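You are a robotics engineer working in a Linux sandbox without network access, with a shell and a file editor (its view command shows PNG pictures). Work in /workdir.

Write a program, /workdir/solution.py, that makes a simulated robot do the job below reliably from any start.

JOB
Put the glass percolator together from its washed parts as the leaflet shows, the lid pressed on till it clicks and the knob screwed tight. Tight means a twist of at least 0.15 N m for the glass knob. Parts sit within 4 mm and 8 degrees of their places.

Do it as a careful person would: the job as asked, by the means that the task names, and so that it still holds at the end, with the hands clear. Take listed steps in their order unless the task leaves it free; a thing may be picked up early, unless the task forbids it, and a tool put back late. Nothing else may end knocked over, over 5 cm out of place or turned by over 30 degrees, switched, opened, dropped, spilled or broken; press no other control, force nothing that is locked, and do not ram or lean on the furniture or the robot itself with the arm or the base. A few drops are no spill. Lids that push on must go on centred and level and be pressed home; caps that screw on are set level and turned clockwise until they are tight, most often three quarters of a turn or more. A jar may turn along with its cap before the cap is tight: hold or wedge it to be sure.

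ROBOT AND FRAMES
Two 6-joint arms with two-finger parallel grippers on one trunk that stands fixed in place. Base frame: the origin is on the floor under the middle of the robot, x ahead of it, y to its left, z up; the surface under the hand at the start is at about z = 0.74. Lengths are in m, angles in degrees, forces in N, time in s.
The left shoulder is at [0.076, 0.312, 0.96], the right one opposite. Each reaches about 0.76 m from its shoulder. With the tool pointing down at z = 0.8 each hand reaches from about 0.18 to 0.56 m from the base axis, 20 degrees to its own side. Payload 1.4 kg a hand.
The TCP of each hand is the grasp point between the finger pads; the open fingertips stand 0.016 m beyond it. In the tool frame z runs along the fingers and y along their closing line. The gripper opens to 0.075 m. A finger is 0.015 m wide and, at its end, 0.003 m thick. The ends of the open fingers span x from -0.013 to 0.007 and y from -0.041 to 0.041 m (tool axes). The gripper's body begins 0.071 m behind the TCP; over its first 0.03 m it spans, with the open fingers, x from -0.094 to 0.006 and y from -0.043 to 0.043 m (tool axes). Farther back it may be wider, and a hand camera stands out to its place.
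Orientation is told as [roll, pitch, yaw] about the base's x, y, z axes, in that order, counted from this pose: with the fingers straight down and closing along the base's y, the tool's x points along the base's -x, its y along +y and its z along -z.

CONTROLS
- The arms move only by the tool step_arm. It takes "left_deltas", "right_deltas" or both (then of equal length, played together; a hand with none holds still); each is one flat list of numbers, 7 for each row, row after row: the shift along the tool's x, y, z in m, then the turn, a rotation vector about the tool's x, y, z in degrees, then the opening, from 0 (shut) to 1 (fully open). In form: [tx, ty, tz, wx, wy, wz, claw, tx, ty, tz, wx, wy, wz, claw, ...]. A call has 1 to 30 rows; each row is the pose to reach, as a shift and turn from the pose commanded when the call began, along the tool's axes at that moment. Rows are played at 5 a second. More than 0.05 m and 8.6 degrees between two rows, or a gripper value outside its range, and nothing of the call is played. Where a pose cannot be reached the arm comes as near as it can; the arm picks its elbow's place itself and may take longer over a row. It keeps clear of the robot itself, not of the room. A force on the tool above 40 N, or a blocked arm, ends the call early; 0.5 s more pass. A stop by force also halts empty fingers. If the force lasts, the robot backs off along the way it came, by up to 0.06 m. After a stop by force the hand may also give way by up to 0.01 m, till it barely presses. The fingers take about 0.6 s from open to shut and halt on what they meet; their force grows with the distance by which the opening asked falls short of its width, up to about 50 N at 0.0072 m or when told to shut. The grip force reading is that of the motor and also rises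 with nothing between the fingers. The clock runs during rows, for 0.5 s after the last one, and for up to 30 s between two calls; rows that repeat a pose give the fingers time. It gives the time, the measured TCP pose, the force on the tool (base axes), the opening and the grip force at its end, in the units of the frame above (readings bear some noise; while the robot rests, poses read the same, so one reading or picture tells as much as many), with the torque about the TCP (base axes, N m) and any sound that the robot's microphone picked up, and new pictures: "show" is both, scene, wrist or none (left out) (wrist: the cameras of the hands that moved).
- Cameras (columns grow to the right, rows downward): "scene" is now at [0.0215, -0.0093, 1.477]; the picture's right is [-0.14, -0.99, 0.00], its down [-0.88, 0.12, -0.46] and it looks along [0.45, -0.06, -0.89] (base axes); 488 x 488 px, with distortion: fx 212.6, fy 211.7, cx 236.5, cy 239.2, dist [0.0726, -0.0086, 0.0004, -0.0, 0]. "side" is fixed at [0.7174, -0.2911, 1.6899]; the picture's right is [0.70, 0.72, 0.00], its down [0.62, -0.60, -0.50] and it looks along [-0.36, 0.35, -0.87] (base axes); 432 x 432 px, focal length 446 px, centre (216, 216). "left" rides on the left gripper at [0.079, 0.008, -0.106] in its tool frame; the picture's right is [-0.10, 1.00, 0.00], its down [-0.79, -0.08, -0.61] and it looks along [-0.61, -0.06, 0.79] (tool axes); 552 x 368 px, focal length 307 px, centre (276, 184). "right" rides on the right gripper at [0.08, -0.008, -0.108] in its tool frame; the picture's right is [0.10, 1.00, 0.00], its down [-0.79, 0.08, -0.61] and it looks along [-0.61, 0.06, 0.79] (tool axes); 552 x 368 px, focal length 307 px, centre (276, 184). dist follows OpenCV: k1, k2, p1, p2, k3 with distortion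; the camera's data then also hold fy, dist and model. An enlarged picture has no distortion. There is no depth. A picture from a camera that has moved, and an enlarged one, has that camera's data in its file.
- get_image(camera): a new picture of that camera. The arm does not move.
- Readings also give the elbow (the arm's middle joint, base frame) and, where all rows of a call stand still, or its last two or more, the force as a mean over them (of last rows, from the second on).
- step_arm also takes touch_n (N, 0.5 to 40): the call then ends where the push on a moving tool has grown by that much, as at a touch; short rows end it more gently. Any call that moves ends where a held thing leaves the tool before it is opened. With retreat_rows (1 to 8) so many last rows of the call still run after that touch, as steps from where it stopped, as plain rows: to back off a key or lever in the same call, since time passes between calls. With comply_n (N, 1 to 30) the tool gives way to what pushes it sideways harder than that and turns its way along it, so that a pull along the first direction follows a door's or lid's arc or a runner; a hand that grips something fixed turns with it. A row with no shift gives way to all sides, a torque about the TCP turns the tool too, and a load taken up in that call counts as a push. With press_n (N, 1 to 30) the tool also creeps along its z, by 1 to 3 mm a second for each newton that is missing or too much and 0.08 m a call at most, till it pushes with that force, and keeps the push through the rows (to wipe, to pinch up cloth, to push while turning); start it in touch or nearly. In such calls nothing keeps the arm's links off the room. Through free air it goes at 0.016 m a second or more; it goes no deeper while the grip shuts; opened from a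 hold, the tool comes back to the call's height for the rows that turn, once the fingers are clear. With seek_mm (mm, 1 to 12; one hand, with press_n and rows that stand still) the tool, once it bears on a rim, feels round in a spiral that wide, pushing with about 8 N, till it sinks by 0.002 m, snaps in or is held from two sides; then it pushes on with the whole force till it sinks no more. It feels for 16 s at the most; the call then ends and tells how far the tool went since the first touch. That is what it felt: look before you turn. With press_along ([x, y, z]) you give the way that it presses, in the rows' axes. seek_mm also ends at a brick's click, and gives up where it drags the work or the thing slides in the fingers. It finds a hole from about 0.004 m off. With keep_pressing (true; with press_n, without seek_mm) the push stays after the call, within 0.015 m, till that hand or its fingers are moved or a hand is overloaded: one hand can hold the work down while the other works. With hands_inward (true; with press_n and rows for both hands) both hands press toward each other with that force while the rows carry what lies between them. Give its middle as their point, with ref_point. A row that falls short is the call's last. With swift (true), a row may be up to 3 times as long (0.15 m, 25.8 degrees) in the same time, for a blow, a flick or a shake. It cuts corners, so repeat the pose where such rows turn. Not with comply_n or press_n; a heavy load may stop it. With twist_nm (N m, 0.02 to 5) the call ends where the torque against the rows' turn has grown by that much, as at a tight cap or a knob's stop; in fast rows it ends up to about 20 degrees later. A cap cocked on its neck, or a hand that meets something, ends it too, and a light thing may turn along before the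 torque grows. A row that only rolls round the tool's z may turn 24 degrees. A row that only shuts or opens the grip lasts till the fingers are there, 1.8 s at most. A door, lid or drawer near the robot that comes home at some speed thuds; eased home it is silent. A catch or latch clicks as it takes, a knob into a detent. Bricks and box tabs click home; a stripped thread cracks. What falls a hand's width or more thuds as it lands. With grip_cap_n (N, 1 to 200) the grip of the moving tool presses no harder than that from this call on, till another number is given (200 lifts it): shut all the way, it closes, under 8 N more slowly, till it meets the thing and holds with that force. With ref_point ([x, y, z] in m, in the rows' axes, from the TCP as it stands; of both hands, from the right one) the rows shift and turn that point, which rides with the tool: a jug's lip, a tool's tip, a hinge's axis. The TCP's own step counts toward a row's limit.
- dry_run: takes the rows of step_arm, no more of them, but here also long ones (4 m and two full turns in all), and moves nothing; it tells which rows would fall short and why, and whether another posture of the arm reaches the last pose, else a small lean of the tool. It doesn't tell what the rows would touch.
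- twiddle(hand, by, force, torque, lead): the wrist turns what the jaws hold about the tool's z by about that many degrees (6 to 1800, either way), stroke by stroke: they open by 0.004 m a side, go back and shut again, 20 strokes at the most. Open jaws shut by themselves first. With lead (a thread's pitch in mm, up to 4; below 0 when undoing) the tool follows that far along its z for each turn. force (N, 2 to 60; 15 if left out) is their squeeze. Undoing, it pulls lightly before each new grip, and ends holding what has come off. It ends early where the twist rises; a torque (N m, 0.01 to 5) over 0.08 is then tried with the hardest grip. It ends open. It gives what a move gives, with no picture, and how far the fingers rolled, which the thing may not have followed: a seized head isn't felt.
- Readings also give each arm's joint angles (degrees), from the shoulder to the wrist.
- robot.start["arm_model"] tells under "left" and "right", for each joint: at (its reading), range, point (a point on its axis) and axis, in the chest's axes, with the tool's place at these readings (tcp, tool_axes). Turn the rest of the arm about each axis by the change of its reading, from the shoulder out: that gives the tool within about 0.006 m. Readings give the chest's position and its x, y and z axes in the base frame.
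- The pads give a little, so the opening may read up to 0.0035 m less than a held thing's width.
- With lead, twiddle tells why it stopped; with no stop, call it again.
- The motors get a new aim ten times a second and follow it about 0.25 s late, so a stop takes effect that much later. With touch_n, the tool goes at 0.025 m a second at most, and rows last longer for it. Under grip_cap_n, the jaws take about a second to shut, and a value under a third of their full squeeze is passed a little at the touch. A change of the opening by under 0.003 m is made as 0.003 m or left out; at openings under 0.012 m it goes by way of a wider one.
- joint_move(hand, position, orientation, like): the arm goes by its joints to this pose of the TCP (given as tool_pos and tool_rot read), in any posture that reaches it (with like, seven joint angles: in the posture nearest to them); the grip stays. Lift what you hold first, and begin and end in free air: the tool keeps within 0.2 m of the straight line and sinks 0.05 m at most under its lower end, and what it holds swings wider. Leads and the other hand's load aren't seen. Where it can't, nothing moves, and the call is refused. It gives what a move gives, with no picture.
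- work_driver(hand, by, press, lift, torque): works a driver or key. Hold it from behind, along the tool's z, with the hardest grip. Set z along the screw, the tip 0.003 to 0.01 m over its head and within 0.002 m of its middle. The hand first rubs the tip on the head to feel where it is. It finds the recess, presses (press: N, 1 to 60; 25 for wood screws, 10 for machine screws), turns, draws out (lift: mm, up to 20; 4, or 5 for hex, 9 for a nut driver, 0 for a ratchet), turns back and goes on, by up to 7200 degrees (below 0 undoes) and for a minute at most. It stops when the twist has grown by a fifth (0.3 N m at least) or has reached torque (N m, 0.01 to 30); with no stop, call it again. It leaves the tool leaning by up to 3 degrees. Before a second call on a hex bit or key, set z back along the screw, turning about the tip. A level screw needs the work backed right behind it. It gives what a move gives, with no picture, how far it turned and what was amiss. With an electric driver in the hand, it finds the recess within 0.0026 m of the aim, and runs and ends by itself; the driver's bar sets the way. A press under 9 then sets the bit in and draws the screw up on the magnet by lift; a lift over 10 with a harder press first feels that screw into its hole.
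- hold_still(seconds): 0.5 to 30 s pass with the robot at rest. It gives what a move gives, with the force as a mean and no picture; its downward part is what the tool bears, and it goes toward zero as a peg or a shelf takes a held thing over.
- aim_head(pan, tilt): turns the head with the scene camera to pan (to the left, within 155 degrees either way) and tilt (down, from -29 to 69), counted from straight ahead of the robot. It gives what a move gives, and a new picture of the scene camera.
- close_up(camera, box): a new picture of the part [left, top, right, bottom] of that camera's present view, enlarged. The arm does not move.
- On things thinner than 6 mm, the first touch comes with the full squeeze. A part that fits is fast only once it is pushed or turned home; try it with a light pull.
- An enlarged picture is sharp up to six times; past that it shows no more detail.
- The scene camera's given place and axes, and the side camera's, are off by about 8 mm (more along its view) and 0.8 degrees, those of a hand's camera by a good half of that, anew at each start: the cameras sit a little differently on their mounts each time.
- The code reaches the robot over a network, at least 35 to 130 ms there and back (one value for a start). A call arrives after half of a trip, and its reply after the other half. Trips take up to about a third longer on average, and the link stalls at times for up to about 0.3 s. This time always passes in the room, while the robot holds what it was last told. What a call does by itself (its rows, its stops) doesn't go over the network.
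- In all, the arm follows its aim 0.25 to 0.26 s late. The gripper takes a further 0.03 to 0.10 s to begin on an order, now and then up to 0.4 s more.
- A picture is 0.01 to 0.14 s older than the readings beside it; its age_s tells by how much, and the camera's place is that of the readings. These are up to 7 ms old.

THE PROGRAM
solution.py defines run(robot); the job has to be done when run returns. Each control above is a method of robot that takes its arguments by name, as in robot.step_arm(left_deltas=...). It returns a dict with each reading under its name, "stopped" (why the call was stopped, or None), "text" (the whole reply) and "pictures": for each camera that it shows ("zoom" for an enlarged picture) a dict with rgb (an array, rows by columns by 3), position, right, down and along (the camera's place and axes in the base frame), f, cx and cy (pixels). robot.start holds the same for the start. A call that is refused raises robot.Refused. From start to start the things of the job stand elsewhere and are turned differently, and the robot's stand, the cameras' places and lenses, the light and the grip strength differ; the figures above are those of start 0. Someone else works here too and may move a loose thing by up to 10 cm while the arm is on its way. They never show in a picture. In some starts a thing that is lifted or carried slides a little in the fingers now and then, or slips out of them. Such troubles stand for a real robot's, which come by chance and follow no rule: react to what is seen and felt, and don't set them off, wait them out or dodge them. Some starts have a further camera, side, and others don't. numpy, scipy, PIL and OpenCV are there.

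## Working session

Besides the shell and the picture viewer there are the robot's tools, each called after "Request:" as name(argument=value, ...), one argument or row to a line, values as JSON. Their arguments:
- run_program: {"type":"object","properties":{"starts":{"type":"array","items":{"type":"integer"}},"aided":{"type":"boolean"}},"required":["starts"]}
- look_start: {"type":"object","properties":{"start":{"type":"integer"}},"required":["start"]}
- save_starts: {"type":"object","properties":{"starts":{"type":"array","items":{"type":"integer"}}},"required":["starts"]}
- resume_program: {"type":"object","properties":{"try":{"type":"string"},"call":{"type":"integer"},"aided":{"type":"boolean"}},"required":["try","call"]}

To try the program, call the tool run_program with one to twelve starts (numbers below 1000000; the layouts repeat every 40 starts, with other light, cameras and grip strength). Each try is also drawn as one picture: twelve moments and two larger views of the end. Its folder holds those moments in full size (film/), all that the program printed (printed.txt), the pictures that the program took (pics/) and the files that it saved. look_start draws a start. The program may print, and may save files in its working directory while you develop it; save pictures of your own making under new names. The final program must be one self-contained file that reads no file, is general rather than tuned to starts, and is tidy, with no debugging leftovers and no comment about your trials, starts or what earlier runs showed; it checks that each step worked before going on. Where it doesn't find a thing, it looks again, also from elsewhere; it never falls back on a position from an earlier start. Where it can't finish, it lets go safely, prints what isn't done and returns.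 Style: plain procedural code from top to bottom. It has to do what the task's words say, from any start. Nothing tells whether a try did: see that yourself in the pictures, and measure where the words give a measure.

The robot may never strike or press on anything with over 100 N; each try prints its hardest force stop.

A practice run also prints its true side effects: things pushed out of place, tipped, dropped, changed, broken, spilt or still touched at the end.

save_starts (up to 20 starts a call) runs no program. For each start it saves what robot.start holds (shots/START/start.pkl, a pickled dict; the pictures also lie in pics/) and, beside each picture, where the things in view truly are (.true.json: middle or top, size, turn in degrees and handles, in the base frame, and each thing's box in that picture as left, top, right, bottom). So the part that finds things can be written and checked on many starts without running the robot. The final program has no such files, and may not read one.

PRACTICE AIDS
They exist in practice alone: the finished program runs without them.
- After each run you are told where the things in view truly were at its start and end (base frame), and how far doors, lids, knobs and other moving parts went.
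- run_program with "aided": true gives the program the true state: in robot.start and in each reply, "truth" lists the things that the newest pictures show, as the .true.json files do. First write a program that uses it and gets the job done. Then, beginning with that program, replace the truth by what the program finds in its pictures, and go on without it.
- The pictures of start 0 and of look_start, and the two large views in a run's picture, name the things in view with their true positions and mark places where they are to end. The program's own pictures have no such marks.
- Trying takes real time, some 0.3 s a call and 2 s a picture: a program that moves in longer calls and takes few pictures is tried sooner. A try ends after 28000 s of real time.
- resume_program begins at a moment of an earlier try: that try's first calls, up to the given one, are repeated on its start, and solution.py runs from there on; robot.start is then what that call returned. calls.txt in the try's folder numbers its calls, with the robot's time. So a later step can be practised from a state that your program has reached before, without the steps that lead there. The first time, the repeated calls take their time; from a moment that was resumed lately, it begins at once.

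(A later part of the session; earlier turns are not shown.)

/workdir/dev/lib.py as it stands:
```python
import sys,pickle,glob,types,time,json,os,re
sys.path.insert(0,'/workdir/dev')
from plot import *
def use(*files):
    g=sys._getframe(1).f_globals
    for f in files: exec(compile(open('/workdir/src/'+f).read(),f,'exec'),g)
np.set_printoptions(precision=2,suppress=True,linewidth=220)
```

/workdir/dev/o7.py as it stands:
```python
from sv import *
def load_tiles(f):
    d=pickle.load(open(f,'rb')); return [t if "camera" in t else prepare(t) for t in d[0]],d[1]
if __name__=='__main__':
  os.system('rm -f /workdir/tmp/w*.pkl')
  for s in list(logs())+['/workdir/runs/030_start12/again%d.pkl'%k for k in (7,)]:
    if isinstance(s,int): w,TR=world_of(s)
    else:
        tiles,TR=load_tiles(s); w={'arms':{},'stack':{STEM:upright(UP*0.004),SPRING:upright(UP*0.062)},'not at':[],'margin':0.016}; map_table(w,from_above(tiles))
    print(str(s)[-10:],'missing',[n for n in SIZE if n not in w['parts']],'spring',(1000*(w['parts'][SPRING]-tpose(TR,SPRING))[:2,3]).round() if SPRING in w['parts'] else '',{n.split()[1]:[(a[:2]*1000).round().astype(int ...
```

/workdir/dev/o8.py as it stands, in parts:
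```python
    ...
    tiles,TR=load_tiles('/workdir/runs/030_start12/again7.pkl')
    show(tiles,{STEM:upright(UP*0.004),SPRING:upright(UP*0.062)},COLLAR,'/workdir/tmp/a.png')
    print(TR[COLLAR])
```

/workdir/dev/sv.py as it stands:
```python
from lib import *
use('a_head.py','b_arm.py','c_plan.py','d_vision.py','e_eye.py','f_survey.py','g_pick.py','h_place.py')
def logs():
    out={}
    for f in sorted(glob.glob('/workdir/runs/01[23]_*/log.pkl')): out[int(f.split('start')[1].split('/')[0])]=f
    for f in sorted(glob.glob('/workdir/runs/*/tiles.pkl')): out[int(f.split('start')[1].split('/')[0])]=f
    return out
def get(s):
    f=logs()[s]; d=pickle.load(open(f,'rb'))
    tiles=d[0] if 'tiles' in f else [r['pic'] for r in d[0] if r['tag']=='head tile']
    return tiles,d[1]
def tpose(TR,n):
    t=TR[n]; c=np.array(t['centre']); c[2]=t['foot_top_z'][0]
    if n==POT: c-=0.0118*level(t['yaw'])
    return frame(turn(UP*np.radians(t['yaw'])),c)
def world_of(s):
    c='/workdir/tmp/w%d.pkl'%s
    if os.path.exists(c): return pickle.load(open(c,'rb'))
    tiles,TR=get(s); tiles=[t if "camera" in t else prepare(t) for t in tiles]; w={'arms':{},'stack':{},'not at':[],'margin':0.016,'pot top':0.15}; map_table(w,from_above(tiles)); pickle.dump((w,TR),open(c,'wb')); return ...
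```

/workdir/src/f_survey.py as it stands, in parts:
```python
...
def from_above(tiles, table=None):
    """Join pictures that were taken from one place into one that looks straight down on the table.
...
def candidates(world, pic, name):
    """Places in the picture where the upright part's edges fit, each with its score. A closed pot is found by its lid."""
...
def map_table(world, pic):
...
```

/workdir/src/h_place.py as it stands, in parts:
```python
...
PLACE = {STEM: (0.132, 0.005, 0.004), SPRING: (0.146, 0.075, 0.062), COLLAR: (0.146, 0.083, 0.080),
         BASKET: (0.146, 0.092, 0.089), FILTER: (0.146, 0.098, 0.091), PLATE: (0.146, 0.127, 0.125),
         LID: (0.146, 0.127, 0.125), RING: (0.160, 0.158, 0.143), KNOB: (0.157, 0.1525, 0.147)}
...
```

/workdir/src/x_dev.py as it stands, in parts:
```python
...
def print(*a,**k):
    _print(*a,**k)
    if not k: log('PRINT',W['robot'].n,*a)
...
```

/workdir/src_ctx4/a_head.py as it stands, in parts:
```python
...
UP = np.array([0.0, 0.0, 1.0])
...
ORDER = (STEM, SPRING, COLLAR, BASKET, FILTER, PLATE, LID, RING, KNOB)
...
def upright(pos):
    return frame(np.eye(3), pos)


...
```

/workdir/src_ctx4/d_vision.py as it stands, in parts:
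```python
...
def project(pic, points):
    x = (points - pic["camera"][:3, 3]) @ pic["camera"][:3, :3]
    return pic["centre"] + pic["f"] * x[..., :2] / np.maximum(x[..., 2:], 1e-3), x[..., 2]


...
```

Request:
run_program(
  starts=[3,8,12,22,15,0],
  aided=true,
)

```text
start 3: the program did not end by itself; ended at 690 s after 429 calls; force stops 0; side effects: none; picture: runs/034_start3/film.png
truly, at the start (base frame, m): percolator pot middle [0.345, -0.108, 0.806], turned -61.0 degrees; pump stem middle [0.548, 0.309, 0.811], turned -114.0 degrees; basket spring middle [0.418, 0.291, 0.749], turned -108.0 degrees; brass collar middle [0.338, 0.378, 0.744], turned 102.0 degrees; coffee basket middle [0.504, -0.213, 0.758], turned -22.0 degrees; mesh filter middle [0.587, 0.078, 0.75], turned 167.0 degrees; spreader plate middle [0.269, 0.098, 0.748], turned -81.0 degrees; sealing ring middle [0.475, 0.118, 0.762], turned -59.0 degrees; pot lid middle [0.579, -0.358, 0.756], turned 129.0 degrees; glass knob middle [0.585, -0.21, 0.754], turned -136.0 degrees; draining board middle [0.449, 0.16, 0.75], turned -59.0 degrees
truly, at the end (base frame, m): percolator pot middle [0.345, -0.109, 0.806], turned -61.0 degrees; pump stem middle [0.337, -0.097, 0.815], turned -172.0 degrees; basket spring middle [0.337, -0.096, 0.811], turned 172.0 degrees; brass collar middle [0.338, -0.097, 0.824], turned 28.0 degrees; coffee basket middle [0.337, -0.097, 0.847], turned 5.0 degrees; mesh filter middle [0.337, -0.097, 0.841], turned 134.0 degrees; spreader plate middle [0.338, -0.097, 0.872], turned -107.0 degrees; sealing ring middle [0.475, 0.118, 0.762], turned -59.0 degrees; pot lid middle [0.636, -0.34, 0.756], turned 129.0 degrees; glass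 knob middle [0.585, -0.21, 0.754], turned -136.0 degrees; draining board middle [0.449, 0.16, 0.75], turned -59.0 degrees; leaflet middle [0.751, -0.027, 0.873], turned -89.0 degrees
pot lid: the pot lid is not where it was
pot lid: the pot lid is not where it was
pot lid: the pot lid is not where it was

start 8: the program ran to its end; ended at 1150 s after 804 calls; force stops 0; side effects: none; picture: runs/034_start8/film.png
truly, at the start (base frame, m): percolator pot middle [0.405, -0.186, 0.806], turned 128.0 degrees; pump stem middle [0.368, -0.015, 0.811], turned 109.0 degrees; basket spring middle [0.346, 0.291, 0.749], turned 111.0 degrees; brass collar middle [0.539, 0.216, 0.744], turned 89.0 degrees; coffee basket middle [0.422, -0.355, 0.758], turned -87.0 degrees; mesh filter middle [0.259, -0.147, 0.75], turned 49.0 degrees; spreader plate middle [0.478, 0.212, 0.748], turned 159.0 degrees; sealing ring middle [0.355, 0.074, 0.762], turned -84.0 degrees; pot lid middle [0.23, -0.345, 0.756], turned -6.0 degrees; glass knob middle [0.335, -0.522, 0.754], turned 118.0 degrees; draining board middle [0.35, 0.124, 0.75], turned -84.0 degrees
truly, at the end (base frame, m): percolator pot middle [0.404, -0.187, 0.806], turned 125.0 degrees; pump stem middle [0.41, -0.198, 0.815], turned 80.0 degrees; brass collar middle [0.409, -0.198, 0.824], turned 30.0 degrees; coffee basket middle [0.409, -0.198, 0.847], turned -67.0 degrees; mesh filter middle [0.409, -0.198, 0.841], turned -21.0 degrees; spreader plate middle [0.409, -0.198, 0.872], turned 126.0 degrees; sealing ring middle [0.411, -0.198, 0.885], turned -98.0 degrees; pot lid middle [0.411, -0.198, 0.881], turned 23.0 degrees; glass knob middle [0.411, -0.198, 0.901], turned 149.0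 degrees
basket spring: the left hand has no room to look
basket spring: the left hand does not reach so far
basket spring: the left arm stopped: stopped in row 30 (left hand): the held thing left the tool; the commanded pose is now the measured one
brass collar: the left arm stopped: stopped in row 6 (left hand): the held thing left the tool; the commanded pose is now the measured one
DONE 1385s [('stem', 4, 0), ('spring', 62, 180), ('collar', 80, 0), ('basket', 89, 0), ('filter', 91, 0), ('plate', 125, 0), ('lid', 125, 0), ('ring', 143, 0), ('knob', 147, 0)]

start 12: the program ran to its end; ended at 1207 s after 850 calls; force stops 0; side effects: none; picture: runs/034_start12/film.png
truly, at the start (base frame, m): percolator pot middle [0.505, -0.167, 0.806], turned -35.0 degrees; pump stem middle [0.323, -0.146, 0.811], turned 176.0 degrees; basket spring middle [0.472, 0.078, 0.749], turned 113.0 degrees; brass collar middle [0.593, 0.09, 0.744], turned -58.0 degrees; coffee basket middle [0.33, -0.239, 0.758], turned 148.0 degrees; mesh filter middle [0.538, -0.347, 0.75], turned 85.0 degrees; spreader plate middle [0.384, -0.02, 0.748], turned 124.0 degrees; sealing ring middle [0.33, 0.104, 0.762], turned -74.0 degrees; pot lid middle [0.309, -0.403, 0.756], turned -59.0 degrees; glass knob middle [0.428, -0.44, 0.754], turned 17.0 degrees; draining board middle [0.317, 0.152, 0.75], turned -74.0 degrees
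truly, at the end (base frame, m): percolator pot middle [0.505, -0.167, 0.806], turned -35.0 degrees; pump stem middle [0.494, -0.159, 0.815], turned 164.0 degrees; basket spring middle [0.493, -0.159, 0.811], turned 46.0 degrees; brass collar middle [0.493, -0.159, 0.824], turned -134.0 degrees; coffee basket middle [0.493, -0.16, 0.847], turned 176.0 degrees; mesh filter middle [0.493, -0.159, 0.841], turned 93.0 degrees; spreader plate middle [0.494, -0.16, 0.872], turned 101.0 degrees; sealing ring middle [0.333, 0.101, 0.762], turned -85.0 degrees; pot lid middle [0.495, -0.159, 0.881], turned -5.0 degrees; glass knob middle [0.428, -0.44, 0.754], turned 17.0 degrees; leaflet middle [0.742, -0.247, 0.873], turned -85.0 degrees
brass collar: the brass collar is not where it was
coffee basket: the right arm stopped: stopped in row 10 (right hand): the held thing left the tool; the commanded pose is now the measured one
coffee basket: the right arm stopped: stopped in row 6 (right hand): the held thing left the tool; the commanded pose is now the measured one
pot lid: the right arm stopped: stopped in row 5 (right hand): the arm was blocked; the commanded pose is now the measured one
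sealing ring: the sealing ring is not to be seen in the fingers
sealing ring: the ring is not on the lid
sealing ring: the sealing ring is nowhere to be seen
sealing ring: the sealing ring is nowhere to be seen
sealing ring: the sealing ring is nowhere to be seen
sealing ring: the sealing ring is nowhere to be seen
sealing ring: the sealing ring is nowhere to be seen
sealing ring: the sealing ring is nowhere to be seen
TROUBLE the sealing ring could not be fitted

start 22: the program ran to its end; ended at 1241 s after 821 calls; force stops 0; side effects: none; picture: runs/034_start22/film.png
truly, at the start (base frame, m): percolator pot middle [0.432, 0.006, 0.806], turned 114.0 degrees; pump stem middle [0.292, 0.005, 0.811], turned -104.0 degrees; basket spring middle [0.573, 0.22, 0.746], turned -52.0 degrees; brass collar middle [0.422, 0.186, 0.744], turned 36.0 degrees; coffee basket middle [0.485, -0.148, 0.758], turned 164.0 degrees; mesh filter middle [0.52, -0.29, 0.75], turned 19.0 degrees; spreader plate middle [0.536, 0.195, 0.748], turned -87.0 degrees; sealing ring middle [0.192, 0.095, 0.762], turned -92.0 degrees; pot lid middle [0.218, -0.368, 0.756], turned 172.0 degrees; glass knob middle [0.364, -0.414, 0.754], turned 144.0 degrees; draining board middle [0.194, 0.145, 0.75], turned -92.0 degrees
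truly, at the end (base frame, m): percolator pot middle [0.432, 0.005, 0.806], turned 114.0 degrees; pump stem middle [0.436, -0.006, 0.815], turned -111.0 degrees; basket spring middle [0.436, -0.006, 0.811], turned -138.0 degrees; brass collar middle [0.436, -0.007, 0.824], turned 10.0 degrees; coffee basket middle [0.435, -0.006, 0.847], turned -168.0 degrees; mesh filter middle [0.435, -0.006, 0.841], turned 42.0 degrees; spreader plate middle [0.435, -0.006, 0.872], turned -113.0 degrees; sealing ring middle [0.192, 0.092, 0.761], turned -81.0 degrees; pot lid middle [0.438, -0.006, 0.881], turned -111.0 degrees; glass knob middle [0.364, -0.414, 0.754], turned 144.0 degrees; coffee bag middle [0.763, -0.5, 0.847], turned -104.0 degrees; draining board middle [0.193, 0.147, 0.75], turned -92.0 degrees
pot lid: the right arm stopped: out of reach
pot lid: the right arm stopped: out of reach
sealing ring: the sealing ring is not in the fingers
sealing ring: the ring is not on the lid
sealing ring: the sealing ring is nowhere to be seen
sealing ring: the sealing ring is nowhere to be seen
sealing ring: the sealing ring is nowhere to be seen
sealing ring: the sealing ring is nowhere to be seen
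sealing ring: the sealing ring is nowhere to be seen
sealing ring: the sealing ring is nowhere to be seen
TROUBLE the sealing ring could not be fitted

start 15: the program ran to its end; ended at 1128 s after 821 calls; force stops 0; side effects: none; picture: runs/034_start15/film.png
truly, at the start (base frame, m): percolator pot middle [0.469, -0.042, 0.806], turned 116.0 degrees; pump stem middle [0.23, 0.11, 0.811], turned 144.0 degrees; basket spring middle [0.356, 0.343, 0.749], turned 33.0 degrees; brass collar middle [0.362, -0.132, 0.746], turned 55.0 degrees; coffee basket middle [0.439, -0.199, 0.758], turned 75.0 degrees; mesh filter middle [0.414, -0.357, 0.75], turned 157.0 degrees; spreader plate middle [0.335, -0.155, 0.748], turned 68.0 degrees; sealing ring middle [0.366, 0.166, 0.762], turned -92.0 degrees; pot lid middle [0.284, -0.299, 0.756], turned 0.0 degrees; glass knob middle [0.233, -0.064, 0.754], turned -53.0 degrees; draining board middle [0.368, 0.216, 0.75], turned -92.0 degrees; leaflet middle [0.672, 0.001, 0.873], turned -94.0 degrees
truly, at the end (base frame, m): percolator pot middle [0.469, -0.043, 0.806], turned 114.0 degrees; pump stem middle [0.474, -0.053, 0.815], turned 108.0 degrees; basket spring middle [0.474, -0.054, 0.811], turned -75.0 degrees; brass collar middle [0.475, -0.053, 0.824], turned 41.0 degrees; coffee basket middle [0.474, -0.054, 0.847], turned 89.0 degrees; mesh filter middle [0.474, -0.053, 0.841], turned -163.0 degrees; spreader plate middle [0.475, -0.053, 0.872], turned 70.0 degrees; sealing ring middle [0.474, -0.055, 0.885], turned -88.0 degrees; pot lid middle [0.474, -0.054, 0.881], turned 76.0 degrees; glass knob middle [0.474, -0.054, 0.901], turned -128.0 degrees
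pump stem: the pump stem is not in the fingers
glass knob: the pot is not where it was
glass knob: the pot is not where it was
glass knob: the pot is not where it was
glass knob: the pot is not where it was
glass knob: the pot is not where it was
DONE 1366s [('stem', 4, 0), ('spring', 62, 0), ('collar', 80, 0), ('basket', 89, 0), ('filter', 91, 0), ('plate', 125, 0), ('lid', 125, 0), ('ring', 143, 0), ('knob', 147, 0)]

start 0: the program ran to its end; ended at 1590 s after 1054 calls; force stops 0; side effects: none; picture: runs/034_start0/film.png
truly, at the start (base frame, m): percolator pot middle [0.388, 0.02, 0.806], turned 166.0 degrees; pump stem middle [0.416, 0.143, 0.811], turned 78.0 degrees; basket spring middle [0.271, 0.243, 0.749], turned -130.0 degrees; brass collar middle [0.175, 0.295, 0.744], turned 72.0 degrees; coffee basket middle [0.529, -0.203, 0.758], turned -54.0 degrees; mesh filter middle [0.402, -0.297, 0.75], turned -68.0 degrees; spreader plate middle [0.552, 0.316, 0.748], turned 95.0 degrees; sealing ring middle [0.348, 0.277, 0.762], turned -120.0 degrees; pot lid middle [0.304, -0.231, 0.756], turned -94.0 degrees; glass knob middle [0.291, -0.362, 0.754], turned 110.0 degrees; draining board middle [0.373, 0.32, 0.75], turned -120.0 degrees
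truly, at the end (base frame, m): percolator pot middle [0.403, 0.018, 0.806], turned 126.0 degrees; pump stem middle [0.41, 0.009, 0.815], turned 42.0 degrees; brass collar middle [0.411, 0.008, 0.824], turned 9.0 degrees; coffee basket middle [0.411, 0.009, 0.847], turned -63.0 degrees; mesh filter middle [0.411, 0.009, 0.841], turned -56.0 degrees; spreader plate middle [0.411, 0.009, 0.872], turned 20.0 degrees; sealing ring middle [0.411, 0.009, 0.885], turned 133.0 degrees; pot lid middle [0.411, 0.008, 0.881], turned -172.0 degrees; glass knob middle [0.411, 0.008, 0.901], turned 126.0 degrees; draining board middle [0.373, 0.32, 0.75], turned -120.0 degrees
brass collar: the brass collar is not under the hand
brass collar: the brass collar is not under the hand
brass collar: the brass collar is not under the hand
brass collar: the brass collar is not under the hand
brass collar: the brass collar is not under the hand
sealing ring: the ring is not on the lid
glass knob: the right arm stopped: stopped in row 4 (right hand): the arm was blocked; the commanded pose is now the measured one
glass knob: the right arm stopped: stopped in row 5 (right hand): the arm was blocked; the commanded pose is now the measured one
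glass knob: the right arm stopped: stopped in row 3 (right hand): the arm was blocked; the commanded pose is now the measured one
glass knob: the right arm stopped: stopped in row 4 (right hand): the arm was blocked; the commanded pose is now the measured one
glass knob: the right arm stopped: stopped in row 1 (right hand): the arm was blocked; the commanded pose is now the measured one
glass knob: the right arm stopped: stopped in row 3 (right hand): the arm was blocked; the commanded pose is now the measured one
DONE 1879s [('stem', 4, 0), ('spring', 62, 0), ('collar', 80, 0), ('basket', 89, 0), ('filter', 91, 0), ('plate', 125, 0), ('lid', 125, 0), ('ring', 143, 0), ('knob', 147, 0)]
```

```bash
cd /workdir/runs/034_start3; tail -15 printed.txt; tail -5 calls.txt | cut -c1-250; grep -v "stacked\| line \|STATE" log.txt | tail -40 | cut -c1-220
```

```text
pot lid: the pot lid is not where it was
pot lid: the pot lid is not where it was
pot lid: the pot lid is not where it was
425 675.7 s close_up
426 675.9 s close_up
427 676.0 s close_up
428 683.0 s step_arm
429 689.8 s step_arm
   look percolator pot s0.64 d [ 0.46 -0.7  -0.16] tilt [-0.04 -0.03]
   look spreader plate s0.58 d [-0.2  -0.16  0.14] tilt [-0.39 -0.09]
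   look percolator pot s0.65 d [ 0.25 -0.31 -0.02] tilt [-0.05 -0.07]
  286 entered plate ok=1.0 true-pot [-2.28  0.68] z 141 tilt 1 | bel [ -2.55  -0.09 142.19] F [-1.  0. -0.]
  288 lowered plate  true-pot [-1.28  1.68] z 125 tilt 0 | bel [ -1.7    0.42 126.14] F [ 0.  0. -1.]
  291 released plate  true-pot [-1.28  1.68] z 125 tilt 0 F [-1. -2. -1.]
   look percolator pot s0.62 d [-0.35 -0.2  -0.02] tilt [-0.1  -0.09]
  294 route lid cost=0.03 left=0.0 yaw=-5.32 pitch=-22.0 goal=0.0
   look pot lid s0.08 d [ 9.07 18.89 17.43] tilt [3.49 2.04]
PRINT 296 pot lid: the pot lid is not where it was
  297 trouble lid  true-pot [ 296.72 -242.32] z 0 tilt 0 F [-2.  0. -0.]
survey {'pot': [8.0, 13.0, 0.0], 'ring': [17.0, 17.0, 0.0], 'knob': [10.0, 9.0, 0.0]}
  hand view 314 [0.17 0.17 1.07]
  hand view 318 [0.17 0.45 1.07]
  hand view 323 [ 0.18 -0.16  1.07]
  hand view 327 [ 0.18 -0.44  1.07]
  hand view 333 [0.31 0.17 1.06]
  hand view 337 [0.31 0.45 1.05]
  hand view 342 [ 0.32 -0.16  1.05]
  342 route lid cost=12.5 left=1.0 yaw=57.33 pitch=28.0 goal=[  0.31   0.09   0.74 -40.03  28.  ]
   look pot lid s0.13 d [  3.77  33.24 -21.47] tilt [-1.4  -8.67]
PRINT 346 pot lid: the pot lid is not where it was
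  347 trouble lid  true-pot [ 296.72 -241.32] z 0 tilt 0 F [-1.  1.  0.]
survey {'pot': [9.0, 14.0, 0.0], 'ring': [17.0, 17.0, 0.0], 'knob': [10.0, 10.0, 0.0]}
  hand view 364 [0.17 0.17 1.07]
  hand view 368 [0.17 0.45 1.07]
  hand view 373 [ 0.18 -0.16  1.07]
  hand view 377 [ 0.18 -0.44  1.07]
  hand view 383 [0.31 0.17 1.06]
  hand view 387 [0.31 0.45 1.05]
  hand view 392 [ 0.32 -0.16  1.05]
  392 route lid cost=12.46 left=1.0 yaw=57.33 pitch=20.0 goal=[  0.34   0.09   0.74 -36.87  20.  ]
   look pot lid s0.16 d [  6.9   31.74 -29.35] tilt [-7.87 -1.22]
PRINT 396 pot lid: the pot lid is not where it was
  397 trouble lid  true-pot [ 296.72 -241.32] z 0 tilt 0 F [-0.  1. -0.]
survey {'pot': [8.0, 14.0, 0.0], 'ring': [17.0, 17.0, 0.0], 'knob': [10.0, 10.0, 0.0]}
  hand view 414 [0.17 0.17 1.07]
  hand view 418 [0.17 0.45 1.07]
  hand view 423 [ 0.18 -0.16  1.07]
  hand view 427 [ 0.18 -0.44  1.07]
```

```bash
cd /workdir/runs/034_start3; free -m; cat /sys/fs/cgroup/memory.max /sys/fs/cgroup/memory.peak /sys/fs/cgroup/memory.events 2>/dev/null; ls -la | head -60; df -h /workdir | tail -1; du -sh /workdir/runs
```

```text
               total        used        free      shared  buff/cache   available
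Mem:            3984         380        2761          13        1071        3604
Swap:              0           0           0
total 111044
drwxr-xr-x  4 agent agent    4096 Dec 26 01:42 .
drwxr-xr-x 58 agent agent    4096 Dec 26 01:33 ..
-rw-r--r--  1 agent agent 7625357 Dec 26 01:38 again2.pkl
-rw-r--r--  1 agent agent 7625357 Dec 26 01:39 again3.pkl
-rw-r--r--  1 agent agent 7625357 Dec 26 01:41 again4.pkl
-rw-r--r--  1 agent agent    8856 Jan  1  1970 calls.txt
drwxr-xr-x  2 agent agent    4096 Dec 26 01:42 film
-rw-r--r--  1 agent agent  945896 Jan  1  1970 film.png
-rw-r--r--  1 agent agent 4547210 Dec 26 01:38 hand1.pkl
-rw-r--r--  1 agent agent 4547210 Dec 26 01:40 hand10.pkl
-rw-r--r--  1 agent agent 4547210 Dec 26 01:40 hand11.pkl
-rw-r--r--  1 agent agent 4547210 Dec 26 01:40 hand12.pkl
-rw-r--r--  1 agent agent 4547210 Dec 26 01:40 hand13.pkl
-rw-r--r--  1 agent agent 4547210 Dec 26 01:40 hand14.pkl
-rw-r--r--  1 agent agent 4547210 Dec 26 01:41 hand15.pkl
-rw-r--r--  1 agent agent 4547210 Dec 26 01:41 hand16.pkl
-rw-r--r--  1 agent agent 4547210 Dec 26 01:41 hand17.pkl
-rw-r--r--  1 agent agent 4547210 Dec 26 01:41 hand18.pkl
-rw-r--r--  1 agent agent 4547210 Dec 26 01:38 hand2.pkl
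-rw-r--r--  1 agent agent 4547210 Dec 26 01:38 hand3.pkl
-rw-r--r--  1 agent agent 4547210 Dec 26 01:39 hand4.pkl
-rw-r--r--  1 agent agent 4547210 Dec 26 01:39 hand5.pkl
-rw-r--r--  1 agent agent 4547210 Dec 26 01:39 hand6.pkl
-rw-r--r--  1 agent agent 4547210 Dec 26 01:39 hand7.pkl
-rw-r--r--  1 agent agent 4547210 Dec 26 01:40 hand8.pkl
-rw-r--r--  1 agent agent 4547210 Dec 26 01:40 hand9.pkl
-rw-r--r--  1 agent agent   12740 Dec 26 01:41 log.txt
drwxr-xr-x  2 agent agent   20480 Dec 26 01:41 pics
-rw-r--r--  1 agent agent     123 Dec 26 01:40 printed.txt
-rw-r--r--  1 agent agent  104804 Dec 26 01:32 solution.py
-rw-r--r--  1 agent agent   24213 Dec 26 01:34 state_105.pkl
-rw-r--r--  1 agent agent   24211 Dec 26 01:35 state_159.pkl
-rw-r--r--  1 agent agent   23649 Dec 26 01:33 state_20.pkl
-rw-r--r--  1 agent agent   24552 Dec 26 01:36 state_210.pkl
-rw-r--r--  1 agent agent   24545 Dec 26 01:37 state_255.pkl
-rw-r--r--  1 agent agent   24550 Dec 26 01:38 state_294.pkl
-rw-r--r--  1 agent agent   24215 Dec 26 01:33 state_57.pkl
-rw-r--r--  1 agent agent 7625022 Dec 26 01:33 tiles.pkl
/dev/vda        252G  8.0G   74G  10% /
3.4G	/workdir/runs
```

```bash
cd /workdir/dev && cat > o9.py <<'EOF'
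from o7 import *
import sys
f=sys.argv[1]; name=eval(sys.argv[2])
tiles,TR=load_tiles(f)
stack={n:upright(UP*PLACE[n][2]) for n in ORDER[:ORDER.index(name)]}
w={'arms':{},'stack':stack,'not at':[],'margin':0.016}; pic=from_above(tiles); map_table(w,pic)
print(TR[name]); print([(round(s,2),(a*1000).round()) for s,a in candidates(w,pic,name)]); print({n:p[:3,3].round(3) for n,p in w['parts'].items()})
pic,taken=w['view']; im=pic['rgb'].copy(); im[~pic['table']]//=2
cv2.imwrite('/workdir/tmp/a.png',cv2.resize(im,None,fx=0.6,fy=0.6,interpolation=cv2.INTER_AREA)[...,::-1])
u,v=project(pic,np.array(TR[name]['centre']))[0].astype(int)
cv2.imwrite('/workdir/tmp/b.png',cv2.resize(im[max(v-100,0):v+100,max(u-100,0):u+100],None,fx=3,fy=3,interpolation=cv2.INTER_CUBIC)[...,::-1])
EOF
python3 o9.py /workdir/runs/034_start3/again2.pkl LID
```

```text
{'name': 'pot lid', 'centre': [0.636, -0.34, 0.756], 'size': [0.092, 0.092, 0.032], 'yaw': 129.0, 'tilt': 0, 'foot_top_z': [0.74, 0.772]}
[(np.float64(0.27), array([398., -94., 740.])), (np.float64(0.27), array([ 396., -101.,  740.])), (np.float64(0.24), array([ 415., -109.,  740.])), (np.float64(0.12), array([484., 135., 752.])), (np.float64(0.12), array([484., 133., 752.])), (np.float64(0.13), array([474., 131., 752.])), (np.float64(0.11), array([484., 127., 752.])), (np.float64(0.25), array([ 405., -109.,  740.]))]
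{'percolator pot': array([ 0.35, -0.08,  0.74]), 'sealing ring': array([0.49, 0.14, 0.76]), 'glass knob': array([ 0.59, -0.2 ,  0.74])}
```

View /workdir/tmp/a.png

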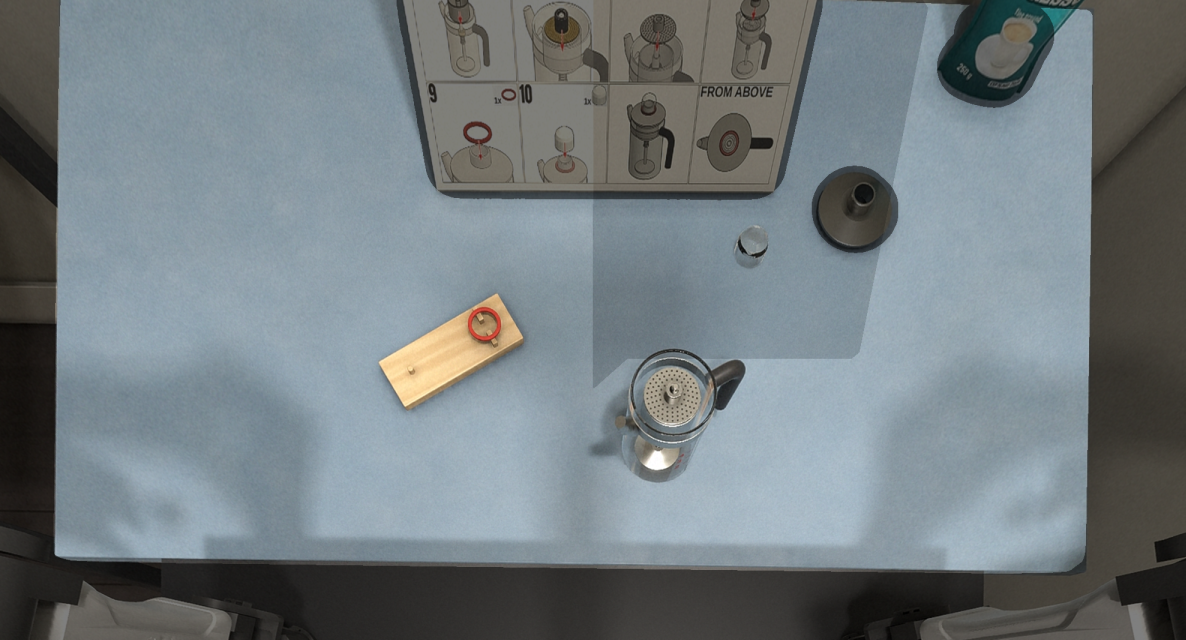

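```bash
cd /workdir/runs/034_start12; grep -v "stacked\| line \|STATE\|   look\|hand view" log.txt | head -90 | cut -c1-200
```

```text
mount 0.9
mount 0.89
survey {'pot': [9.0, 9.0, 0.0], 'stem': [8.0, 8.0, 0.0], 'collar': [8.0, 7.0, 0.0], 'basket': [11.0, 7.0, 0.0], 'filter': [12.0, 7.0, 0.0], 'plate': [9.0, 7.0, 0.0], 'lid': [12.0, 7.0, 0.0], 'ring': [
  20 route stem cost=0.01 left=0.0 yaw=30.95 pitch=-22.0 goal=0.0
  38 picked stem grasp=[ 36.78   0.16 105.44] open=7.0 pitch=-22.57 roll=-0.04 true-pot [-171.33   15.23] z 59 tilt 0 | bel [-173.85   18.39   58.68] F [-0. -0. -1.]
  58 entered stem ok=1.0 true-pot [-2.33  0.23] z 25 tilt 1 | bel [-2.72  0.42 24.76] F [-0. -0. -1.]
  60 lowered stem  true-pot [-3.33  0.23] z 4 tilt 1 | bel [-1.03  0.57  3.56] F [ 0. -0.  0.]
  63 released stem  true-pot [-1.33  1.23] z 4 tilt 0 F [ 2. -1. -0.]
  65 route spring cost=0.44 left=0.0 yaw=42.18 pitch=-22.0 goal=0.0
  77 picked spring grasp=[ 2.73 -0.11 21.24] open=12.7 pitch=-21.01 roll=0.21 true-pot [-22.33 238.23] z 44 tilt 0 | bel [-21.15 238.09  44.97] F [-3. -2. -1.]
  107 entered spring ok=1.0 true-pot [-2.33  1.23] z 139 tilt 1 | bel [ -2.33   0.22 138.97] F [-1. -1. -0.]
  109 lowered spring  true-pot [-1.33  1.23] z 74 tilt 0 | bel [-1.04  0.39 73.58] F [ 1. -0. -0.]
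  112 released spring  true-pot [-1.33  1.23] z 62 tilt 0 F [1. 1. 1.]
  114 route collar cost=2.02 left=1.0 yaw=-20.52 pitch=-28.0 goal=[  0.52   0.03   0.74 -30.41 -28.  ]
  131 picked collar grasp=[ 2.04  0.02 18.83] open=18.5 pitch=-27.89 roll=-0.74 true-pot [ 97.67 248.23] z 40 tilt 1 | bel [ 97.76 241.68  39.48] F [ 2.  0. -1.]
  134 down collar  true-pot [ 17.67 184.23] z 0 tilt 1 | bel [ 16.15 177.05  -1.4 ] F [ 1. -0.  2.]
  136 route collar cost=0.43 left=0.0 yaw=35.6 pitch=-22.0 goal=0.0
  tipped brass collar s0.13 at [526.89  -0.63 726.32] axis [-0.57  0.82 -0.06]
PRINT 142 brass collar: the brass collar is not where it was
  143 trouble collar  true-pot [  2.67 133.23] z 0 tilt 0 F [-3. -2. -0.]
survey {'pot': [9.0, 9.0, 0.0], 'collar': [10.0, 7.0, 0.0], 'basket': [11.0, 7.0, 0.0], 'filter': [12.0, 7.0, 0.0], 'plate': [9.0, 7.0, 0.0], 'lid': [12.0, 6.0, 0.0], 'ring': [9.0, 6.0, 0.0], 'knob': 
  156 route collar cost=0.45 left=0.0 yaw=32.03 pitch=-22.0 goal=0.0
  173 picked collar grasp=[ 1.93 -0.06 18.67] open=18.5 pitch=-22.14 roll=0.7 true-pot [  4.67 133.23] z 46 tilt 1 | bel [  2.95 135.53  46.54] F [ 1. -0. -0.]
  198 entered collar ok=1.0 true-pot [-2.33  0.23] z 140 tilt 1 | bel [ -2.15  -0.99 140.04] F [-1.  1. -1.]
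  200 lowered collar  true-pot [-2.33  1.23] z 81 tilt 0 | bel [-1.57 -0.53 80.79] F [-1. -0. -0.]
  203 released collar  true-pot [-2.33  1.23] z 80 tilt 0 F [-1. -0. -1.]
  206 route basket cost=0.05 left=0.0 yaw=13.7 pitch=-22.0 goal=0.0
  222 picked basket grasp=[11.43 -0.1  39.76] open=11.6 pitch=-22.84 roll=0.19 true-pot [-163.33  -78.77] z 46 tilt 0 | bel [-162.81  -80.59   45.52] F [-0. -0.  0.]
  !! 223 stopped in row 10 (right hand): the held thing left the tool; the commanded pose is now the measured one ['heard: thud']
PRINT 223 coffee basket: the right arm stopped: stopped in row 10 (right hand): the held thing left the tool; the commanded pose is now the measured one
  224 trouble basket  true-pot [-163.33 -154.77] z 0 tilt 0 | bel [-84.35 -68.03 187.39] F [ 0.  0. -1.]
survey {'pot': [9.0, 9.0, 0.0], 'basket': [11.0, 7.0, 0.0], 'filter': [12.0, 7.0, 0.0], 'plate': [9.0, 7.0, 0.0], 'lid': [12.0, 6.0, 0.0], 'ring': [9.0, 6.0, 0.0], 'knob': [13.0, 7.0, 0.0]}
  237 route basket cost=0.04 left=0.0 yaw=-1.6 pitch=-22.0 goal=0.0
  250 picked basket grasp=[10.22 -0.08 38.45] open=11.8 pitch=-21.98 roll=0.16 true-pot [-162.33 -153.77] z 47 tilt 0 | bel [-161.57 -155.3    46.89] F [ 1.  0. -0.]
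  !! 251 stopped in row 6 (right hand): the held thing left the tool; the commanded pose is now the measured one []
PRINT 251 coffee basket: the right arm stopped: stopped in row 6 (right hand): the held thing left the tool; the commanded pose is now the measured one
  252 trouble basket  true-pot [-158.33 -118.77] z 0 tilt 0 | bel [-137.95 -113.74  121.69] F [ 0. -0. -2.]
survey {'pot': [9.0, 9.0, 0.0], 'basket': [10.0, 7.0, 0.0], 'filter': [12.0, 7.0, 0.0], 'plate': [9.0, 7.0, 0.0], 'lid': [12.0, 6.0, 0.0], 'ring': [9.0, 6.0, 0.0], 'knob': [13.0, 7.0, 0.0]}
  265 route basket cost=0.04 left=0.0 yaw=5.59 pitch=-22.0 goal=0.0
  287 picked basket grasp=[ 9.9  -0.04 38.91] open=11.8 pitch=-22.02 roll=0.08 true-pot [-160.33 -118.77] z 46 tilt 0 | bel [-158.85 -119.5    45.56] F [ 0. -1. -1.]
  310 entered basket ok=1.0 true-pot [-2.33  0.23] z 139 tilt 1 | bel [ -1.74  -0.88 139.45] F [-0. -0. -1.]
  312 lowered basket  true-pot [-1.33  1.23] z 95 tilt 1 | bel [-0.34  0.06 94.76] F [-1.  0. -1.]
  315 released basket  true-pot [-2.33  1.23] z 89 tilt 0 F [ 0.  0. -0.]
  318 route filter cost=0.16 left=0.0 yaw=-4.68 pitch=-22.0 goal=0.0
  338 picked filter grasp=[ 3.61  0.02 23.07] open=20.2 pitch=-22.07 roll=-0.06 true-pot [  42.67 -186.77] z 42 tilt 0 | bel [  44.64 -189.39   42.44] F [ 1. -0.  0.]
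  363 entered filter ok=1.0 true-pot [-2.33  0.23] z 141 tilt 1 | bel [ -1.68  -1.6  141.55] F [-0.  0. -1.]
  365 lowered filter  true-pot [-2.33  1.23] z 96 tilt 1 | bel [-1.54 -0.94 96.24] F [-1.  0.  0.]
  368 released filter  true-pot [-2.33  1.23] z 91 tilt 0 F [-0.  0. -0.]
  371 route plate cost=0.02 left=0.0 yaw=40.73 pitch=-22.0 goal=0.0
  383 picked plate grasp=[ 1.85  0.06 21.79] open=17.0 pitch=-21.77 roll=0.11 true-pot [-111.33  141.23] z 46 tilt 0 | bel [-111.44  140.34   45.51] F [-0. -0. -0.]
  406 entered plate ok=1.0 true-pot [-2.33  0.23] z 139 tilt 1 | bel [ -1.64  -0.63 139.77] F [-0. -0.  1.]
  408 lowered plate  true-pot [-1.33  0.23] z 126 tilt 0 | bel [ -0.35  -0.01 125.9 ] F [0. 0. 0.]
  411 released plate  true-pot [-1.33  0.23] z 125 tilt 0 F [ 0.  0. -0.]
  414 route lid cost=0.15 left=0.0 yaw=-35.31 pitch=-22.0 goal=0.0
  435 picked lid grasp=[ 9.74 -0.18 35.44] open=29.0 pitch=-22.36 roll=0.42 true-pot [-187.33 -241.77] z 45 tilt 0 | bel [-185.93 -245.57   45.07] F [-0.  1. -1.]
  455 entered lid ok=1.0 true-pot [-1.33  0.23] z 142 tilt 1 | bel [ -1.19   0.62 141.57] F [-0.  1. -1.]
  457 lowered lid  true-pot [-3.33  0.23] z 126 tilt 4 | bel [ -1.76   0.08 128.32] F [1. 0. 1.]
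  !! 466 stopped in row 5 (right hand): the arm was blocked; the commanded pose is now the measured one []
PRINT 466 pot lid: the right arm stopped: stopped in row 5 (right hand): the arm was blocked; the commanded pose is now the measured one
  467 trouble lid  true-pot [-2.33  0.23] z 123 tilt 5 | bel [ -1.96   0.01 124.01] F [-1. -1.  5.]
survey {'pot': [9.0, 10.0, 0.0], 'ring': [9.0, 6.0, 0.0], 'knob': [13.0, 7.0, 0.0]}
  508 entered lid ok=1.0 true-pot [-1.33  1.23] z 139 tilt 2 | bel [ -1.3   -0.25 140.08] F [-1. -0. -0.]
  510 lowered lid  true-pot [-0.33  1.23] z 125 tilt 2 | bel [  1.25   0.75 127.14] F [2. 1. 3.]
  !! 514 None ['heard: snap']
  516 pressed lid force=17.0 true-pot [-0.33  1.23] z 125 tilt 0 | bel [  0.39   0.43 124.96] F [-1. -1.  3.]
  519 released lid  true-pot [-0.33  1.23] z 125 tilt 0 F [ 1.  0. -0.]
  520 route ring cost=0.31 left=0.0 yaw=25.82 pitch=-22.0 goal=0.0
PRINT 547 sealing ring: the sealing ring is not to be seen in the fingers
  548 trouble ring  true-pot [-162.33  261.23] z 10 tilt 25 | bel [-172.35  263.86   61.25] F [1. 0. 0.]
survey {'pot': [10.0, 9.0, 0.0], 'knob': [13.0, 7.0, 0.0]}
  567 ring ring flat=0.08 caught=0.19 height=149.53 true-pot [-162.33  261.23] z 10 tilt 25 F [-2.  0. -1.]
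PRINT 567 sealing ring: the ring is not on the lid
  568 trouble ring  true-pot [-162.33  261.23] z 10 tilt 25 F [-2.  0. -1.]
survey {'pot': [10.0, 9.0, 0.0], 'knob': [13.0, 7.0, 0.0]}
PRINT 615 sealing ring: the sealing ring is nowhere to be seen
  616 trouble ring  true-pot [-162.33  261.23] z 10 tilt 25 F [-2.  0. -1.]
survey {'pot': [10.0, 9.0, 0.0], 'knob': [13.0, 7.0, 0.0]}
PRINT 662 sealing ring: the sealing ring is nowhere to be seen
  663 trouble ring  true-pot [-162.33  261.23] z 10 tilt 25 F [-1. -1.  0.]
survey {'pot': [10.0, 9.0, 0.0], 'knob': [13.0, 7.0, 0.0]}
PRINT 709 sealing ring: the sealing ring is nowhere to be seen
  710 trouble ring  true-pot [-162.33  261.23] z 10 tilt 25 F [-0.  1. -0.]
survey {'pot': [10.0, 9.0, 0.0], 'knob': [13.0, 7.0, 0.0]}
PRINT 756 sealing ring: the sealing ring is nowhere to be seen
  757 trouble ring  true-pot [-162.33  261.23] z 10 tilt 25 F [0. 0. 1.]
survey {'pot': [10.0, 9.0, 0.0], 'knob': [13.0, 7.0, 0.0]}
PRINT 803 sealing ring: the sealing ring is nowhere to be seen
  804 trouble ring  true-pot [-162.33  261.23] z 10 tilt 25 F [-2.  0. -0.]
survey {'pot': [10.0, 9.0, 0.0], 'knob': [13.0, 7.0, 0.0]}
PRINT 850 sealing ring: the sealing ring is nowhere to be seen
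```

```bash
cd /workdir; cat dev/pv.py; sed -n '/520 route ring/,/548 trouble/p' runs/034_start12/log.txt | cut -c1-200; python3 dev/pv.py 034_start12 'ring' 4
```

```text
from lib import *
d=sorted(glob.glob('/workdir/runs/*'))[-1] if sys.argv[1]=='-' else glob.glob('/workdir/runs/'+sys.argv[1]+'*')[0]
P=pickle.load(open(d+'/pics.pkl','rb'))
if len(sys.argv)==2: print(d,[(i,t) for i,(t,_) in enumerate(P)]); sys.exit()
idx=[]
for a in sys.argv[2].split(','):
    if re.match(r'^-?\d+$',a): idx.append(int(a))
    elif re.match(r'^-?\d*:-?\d*$',a): idx+=list(range(len(P)))[slice(*[int(x) if x else None for x in a.split(':')])]
    else: idx+=[i for i,(t,_) in enumerate(P) if re.search(a,t)]
ims=[]
for i in idx:
    im=cv2.imdecode(P[i][1],1)
    if im.shape[1]==552: im=np.ascontiguousarray(im[::-1,::-1])
    cv2.putText(im,'%d %s'%(i,P[i][0]),(4,18),0,0.6,(255,255,0),2); ims.append(im)
n=int(sys.argv[3]) if len(sys.argv)>3 else 4
sheet(ims,'/workdir/tmp/a.png',min(n,len(ims)),min(1,1600/(552*n)))
  520 route ring cost=0.31 left=0.0 yaw=25.82 pitch=-22.0 goal=0.0
   look sealing ring s0.93 d [0.86 2.07 0.54] tilt [ 0.25 -0.16]
   look sealing ring s0.89 d [-1.41  0.99  0.15] tilt [ 0.27 -0.09]
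   look sealing ring s0.86 d [-0.43  0.65  0.78] tilt [ 0.39 -0.28]
   look sealing ring s0.07 d [-0.2  -0.28  3.08] tilt [0.31 0.68]
   look sealing ring s0.20 d [  9.08  -5.15 -32.29] tilt [9.11 2.4 ]
PRINT 547 sealing ring: the sealing ring is not to be seen in the fingers
  548 trouble ring  true-pot [-162.33  261.23] z 10 tilt 25 | bel [-172.35  263.86   61.25] F [1. 0. 0.]
```

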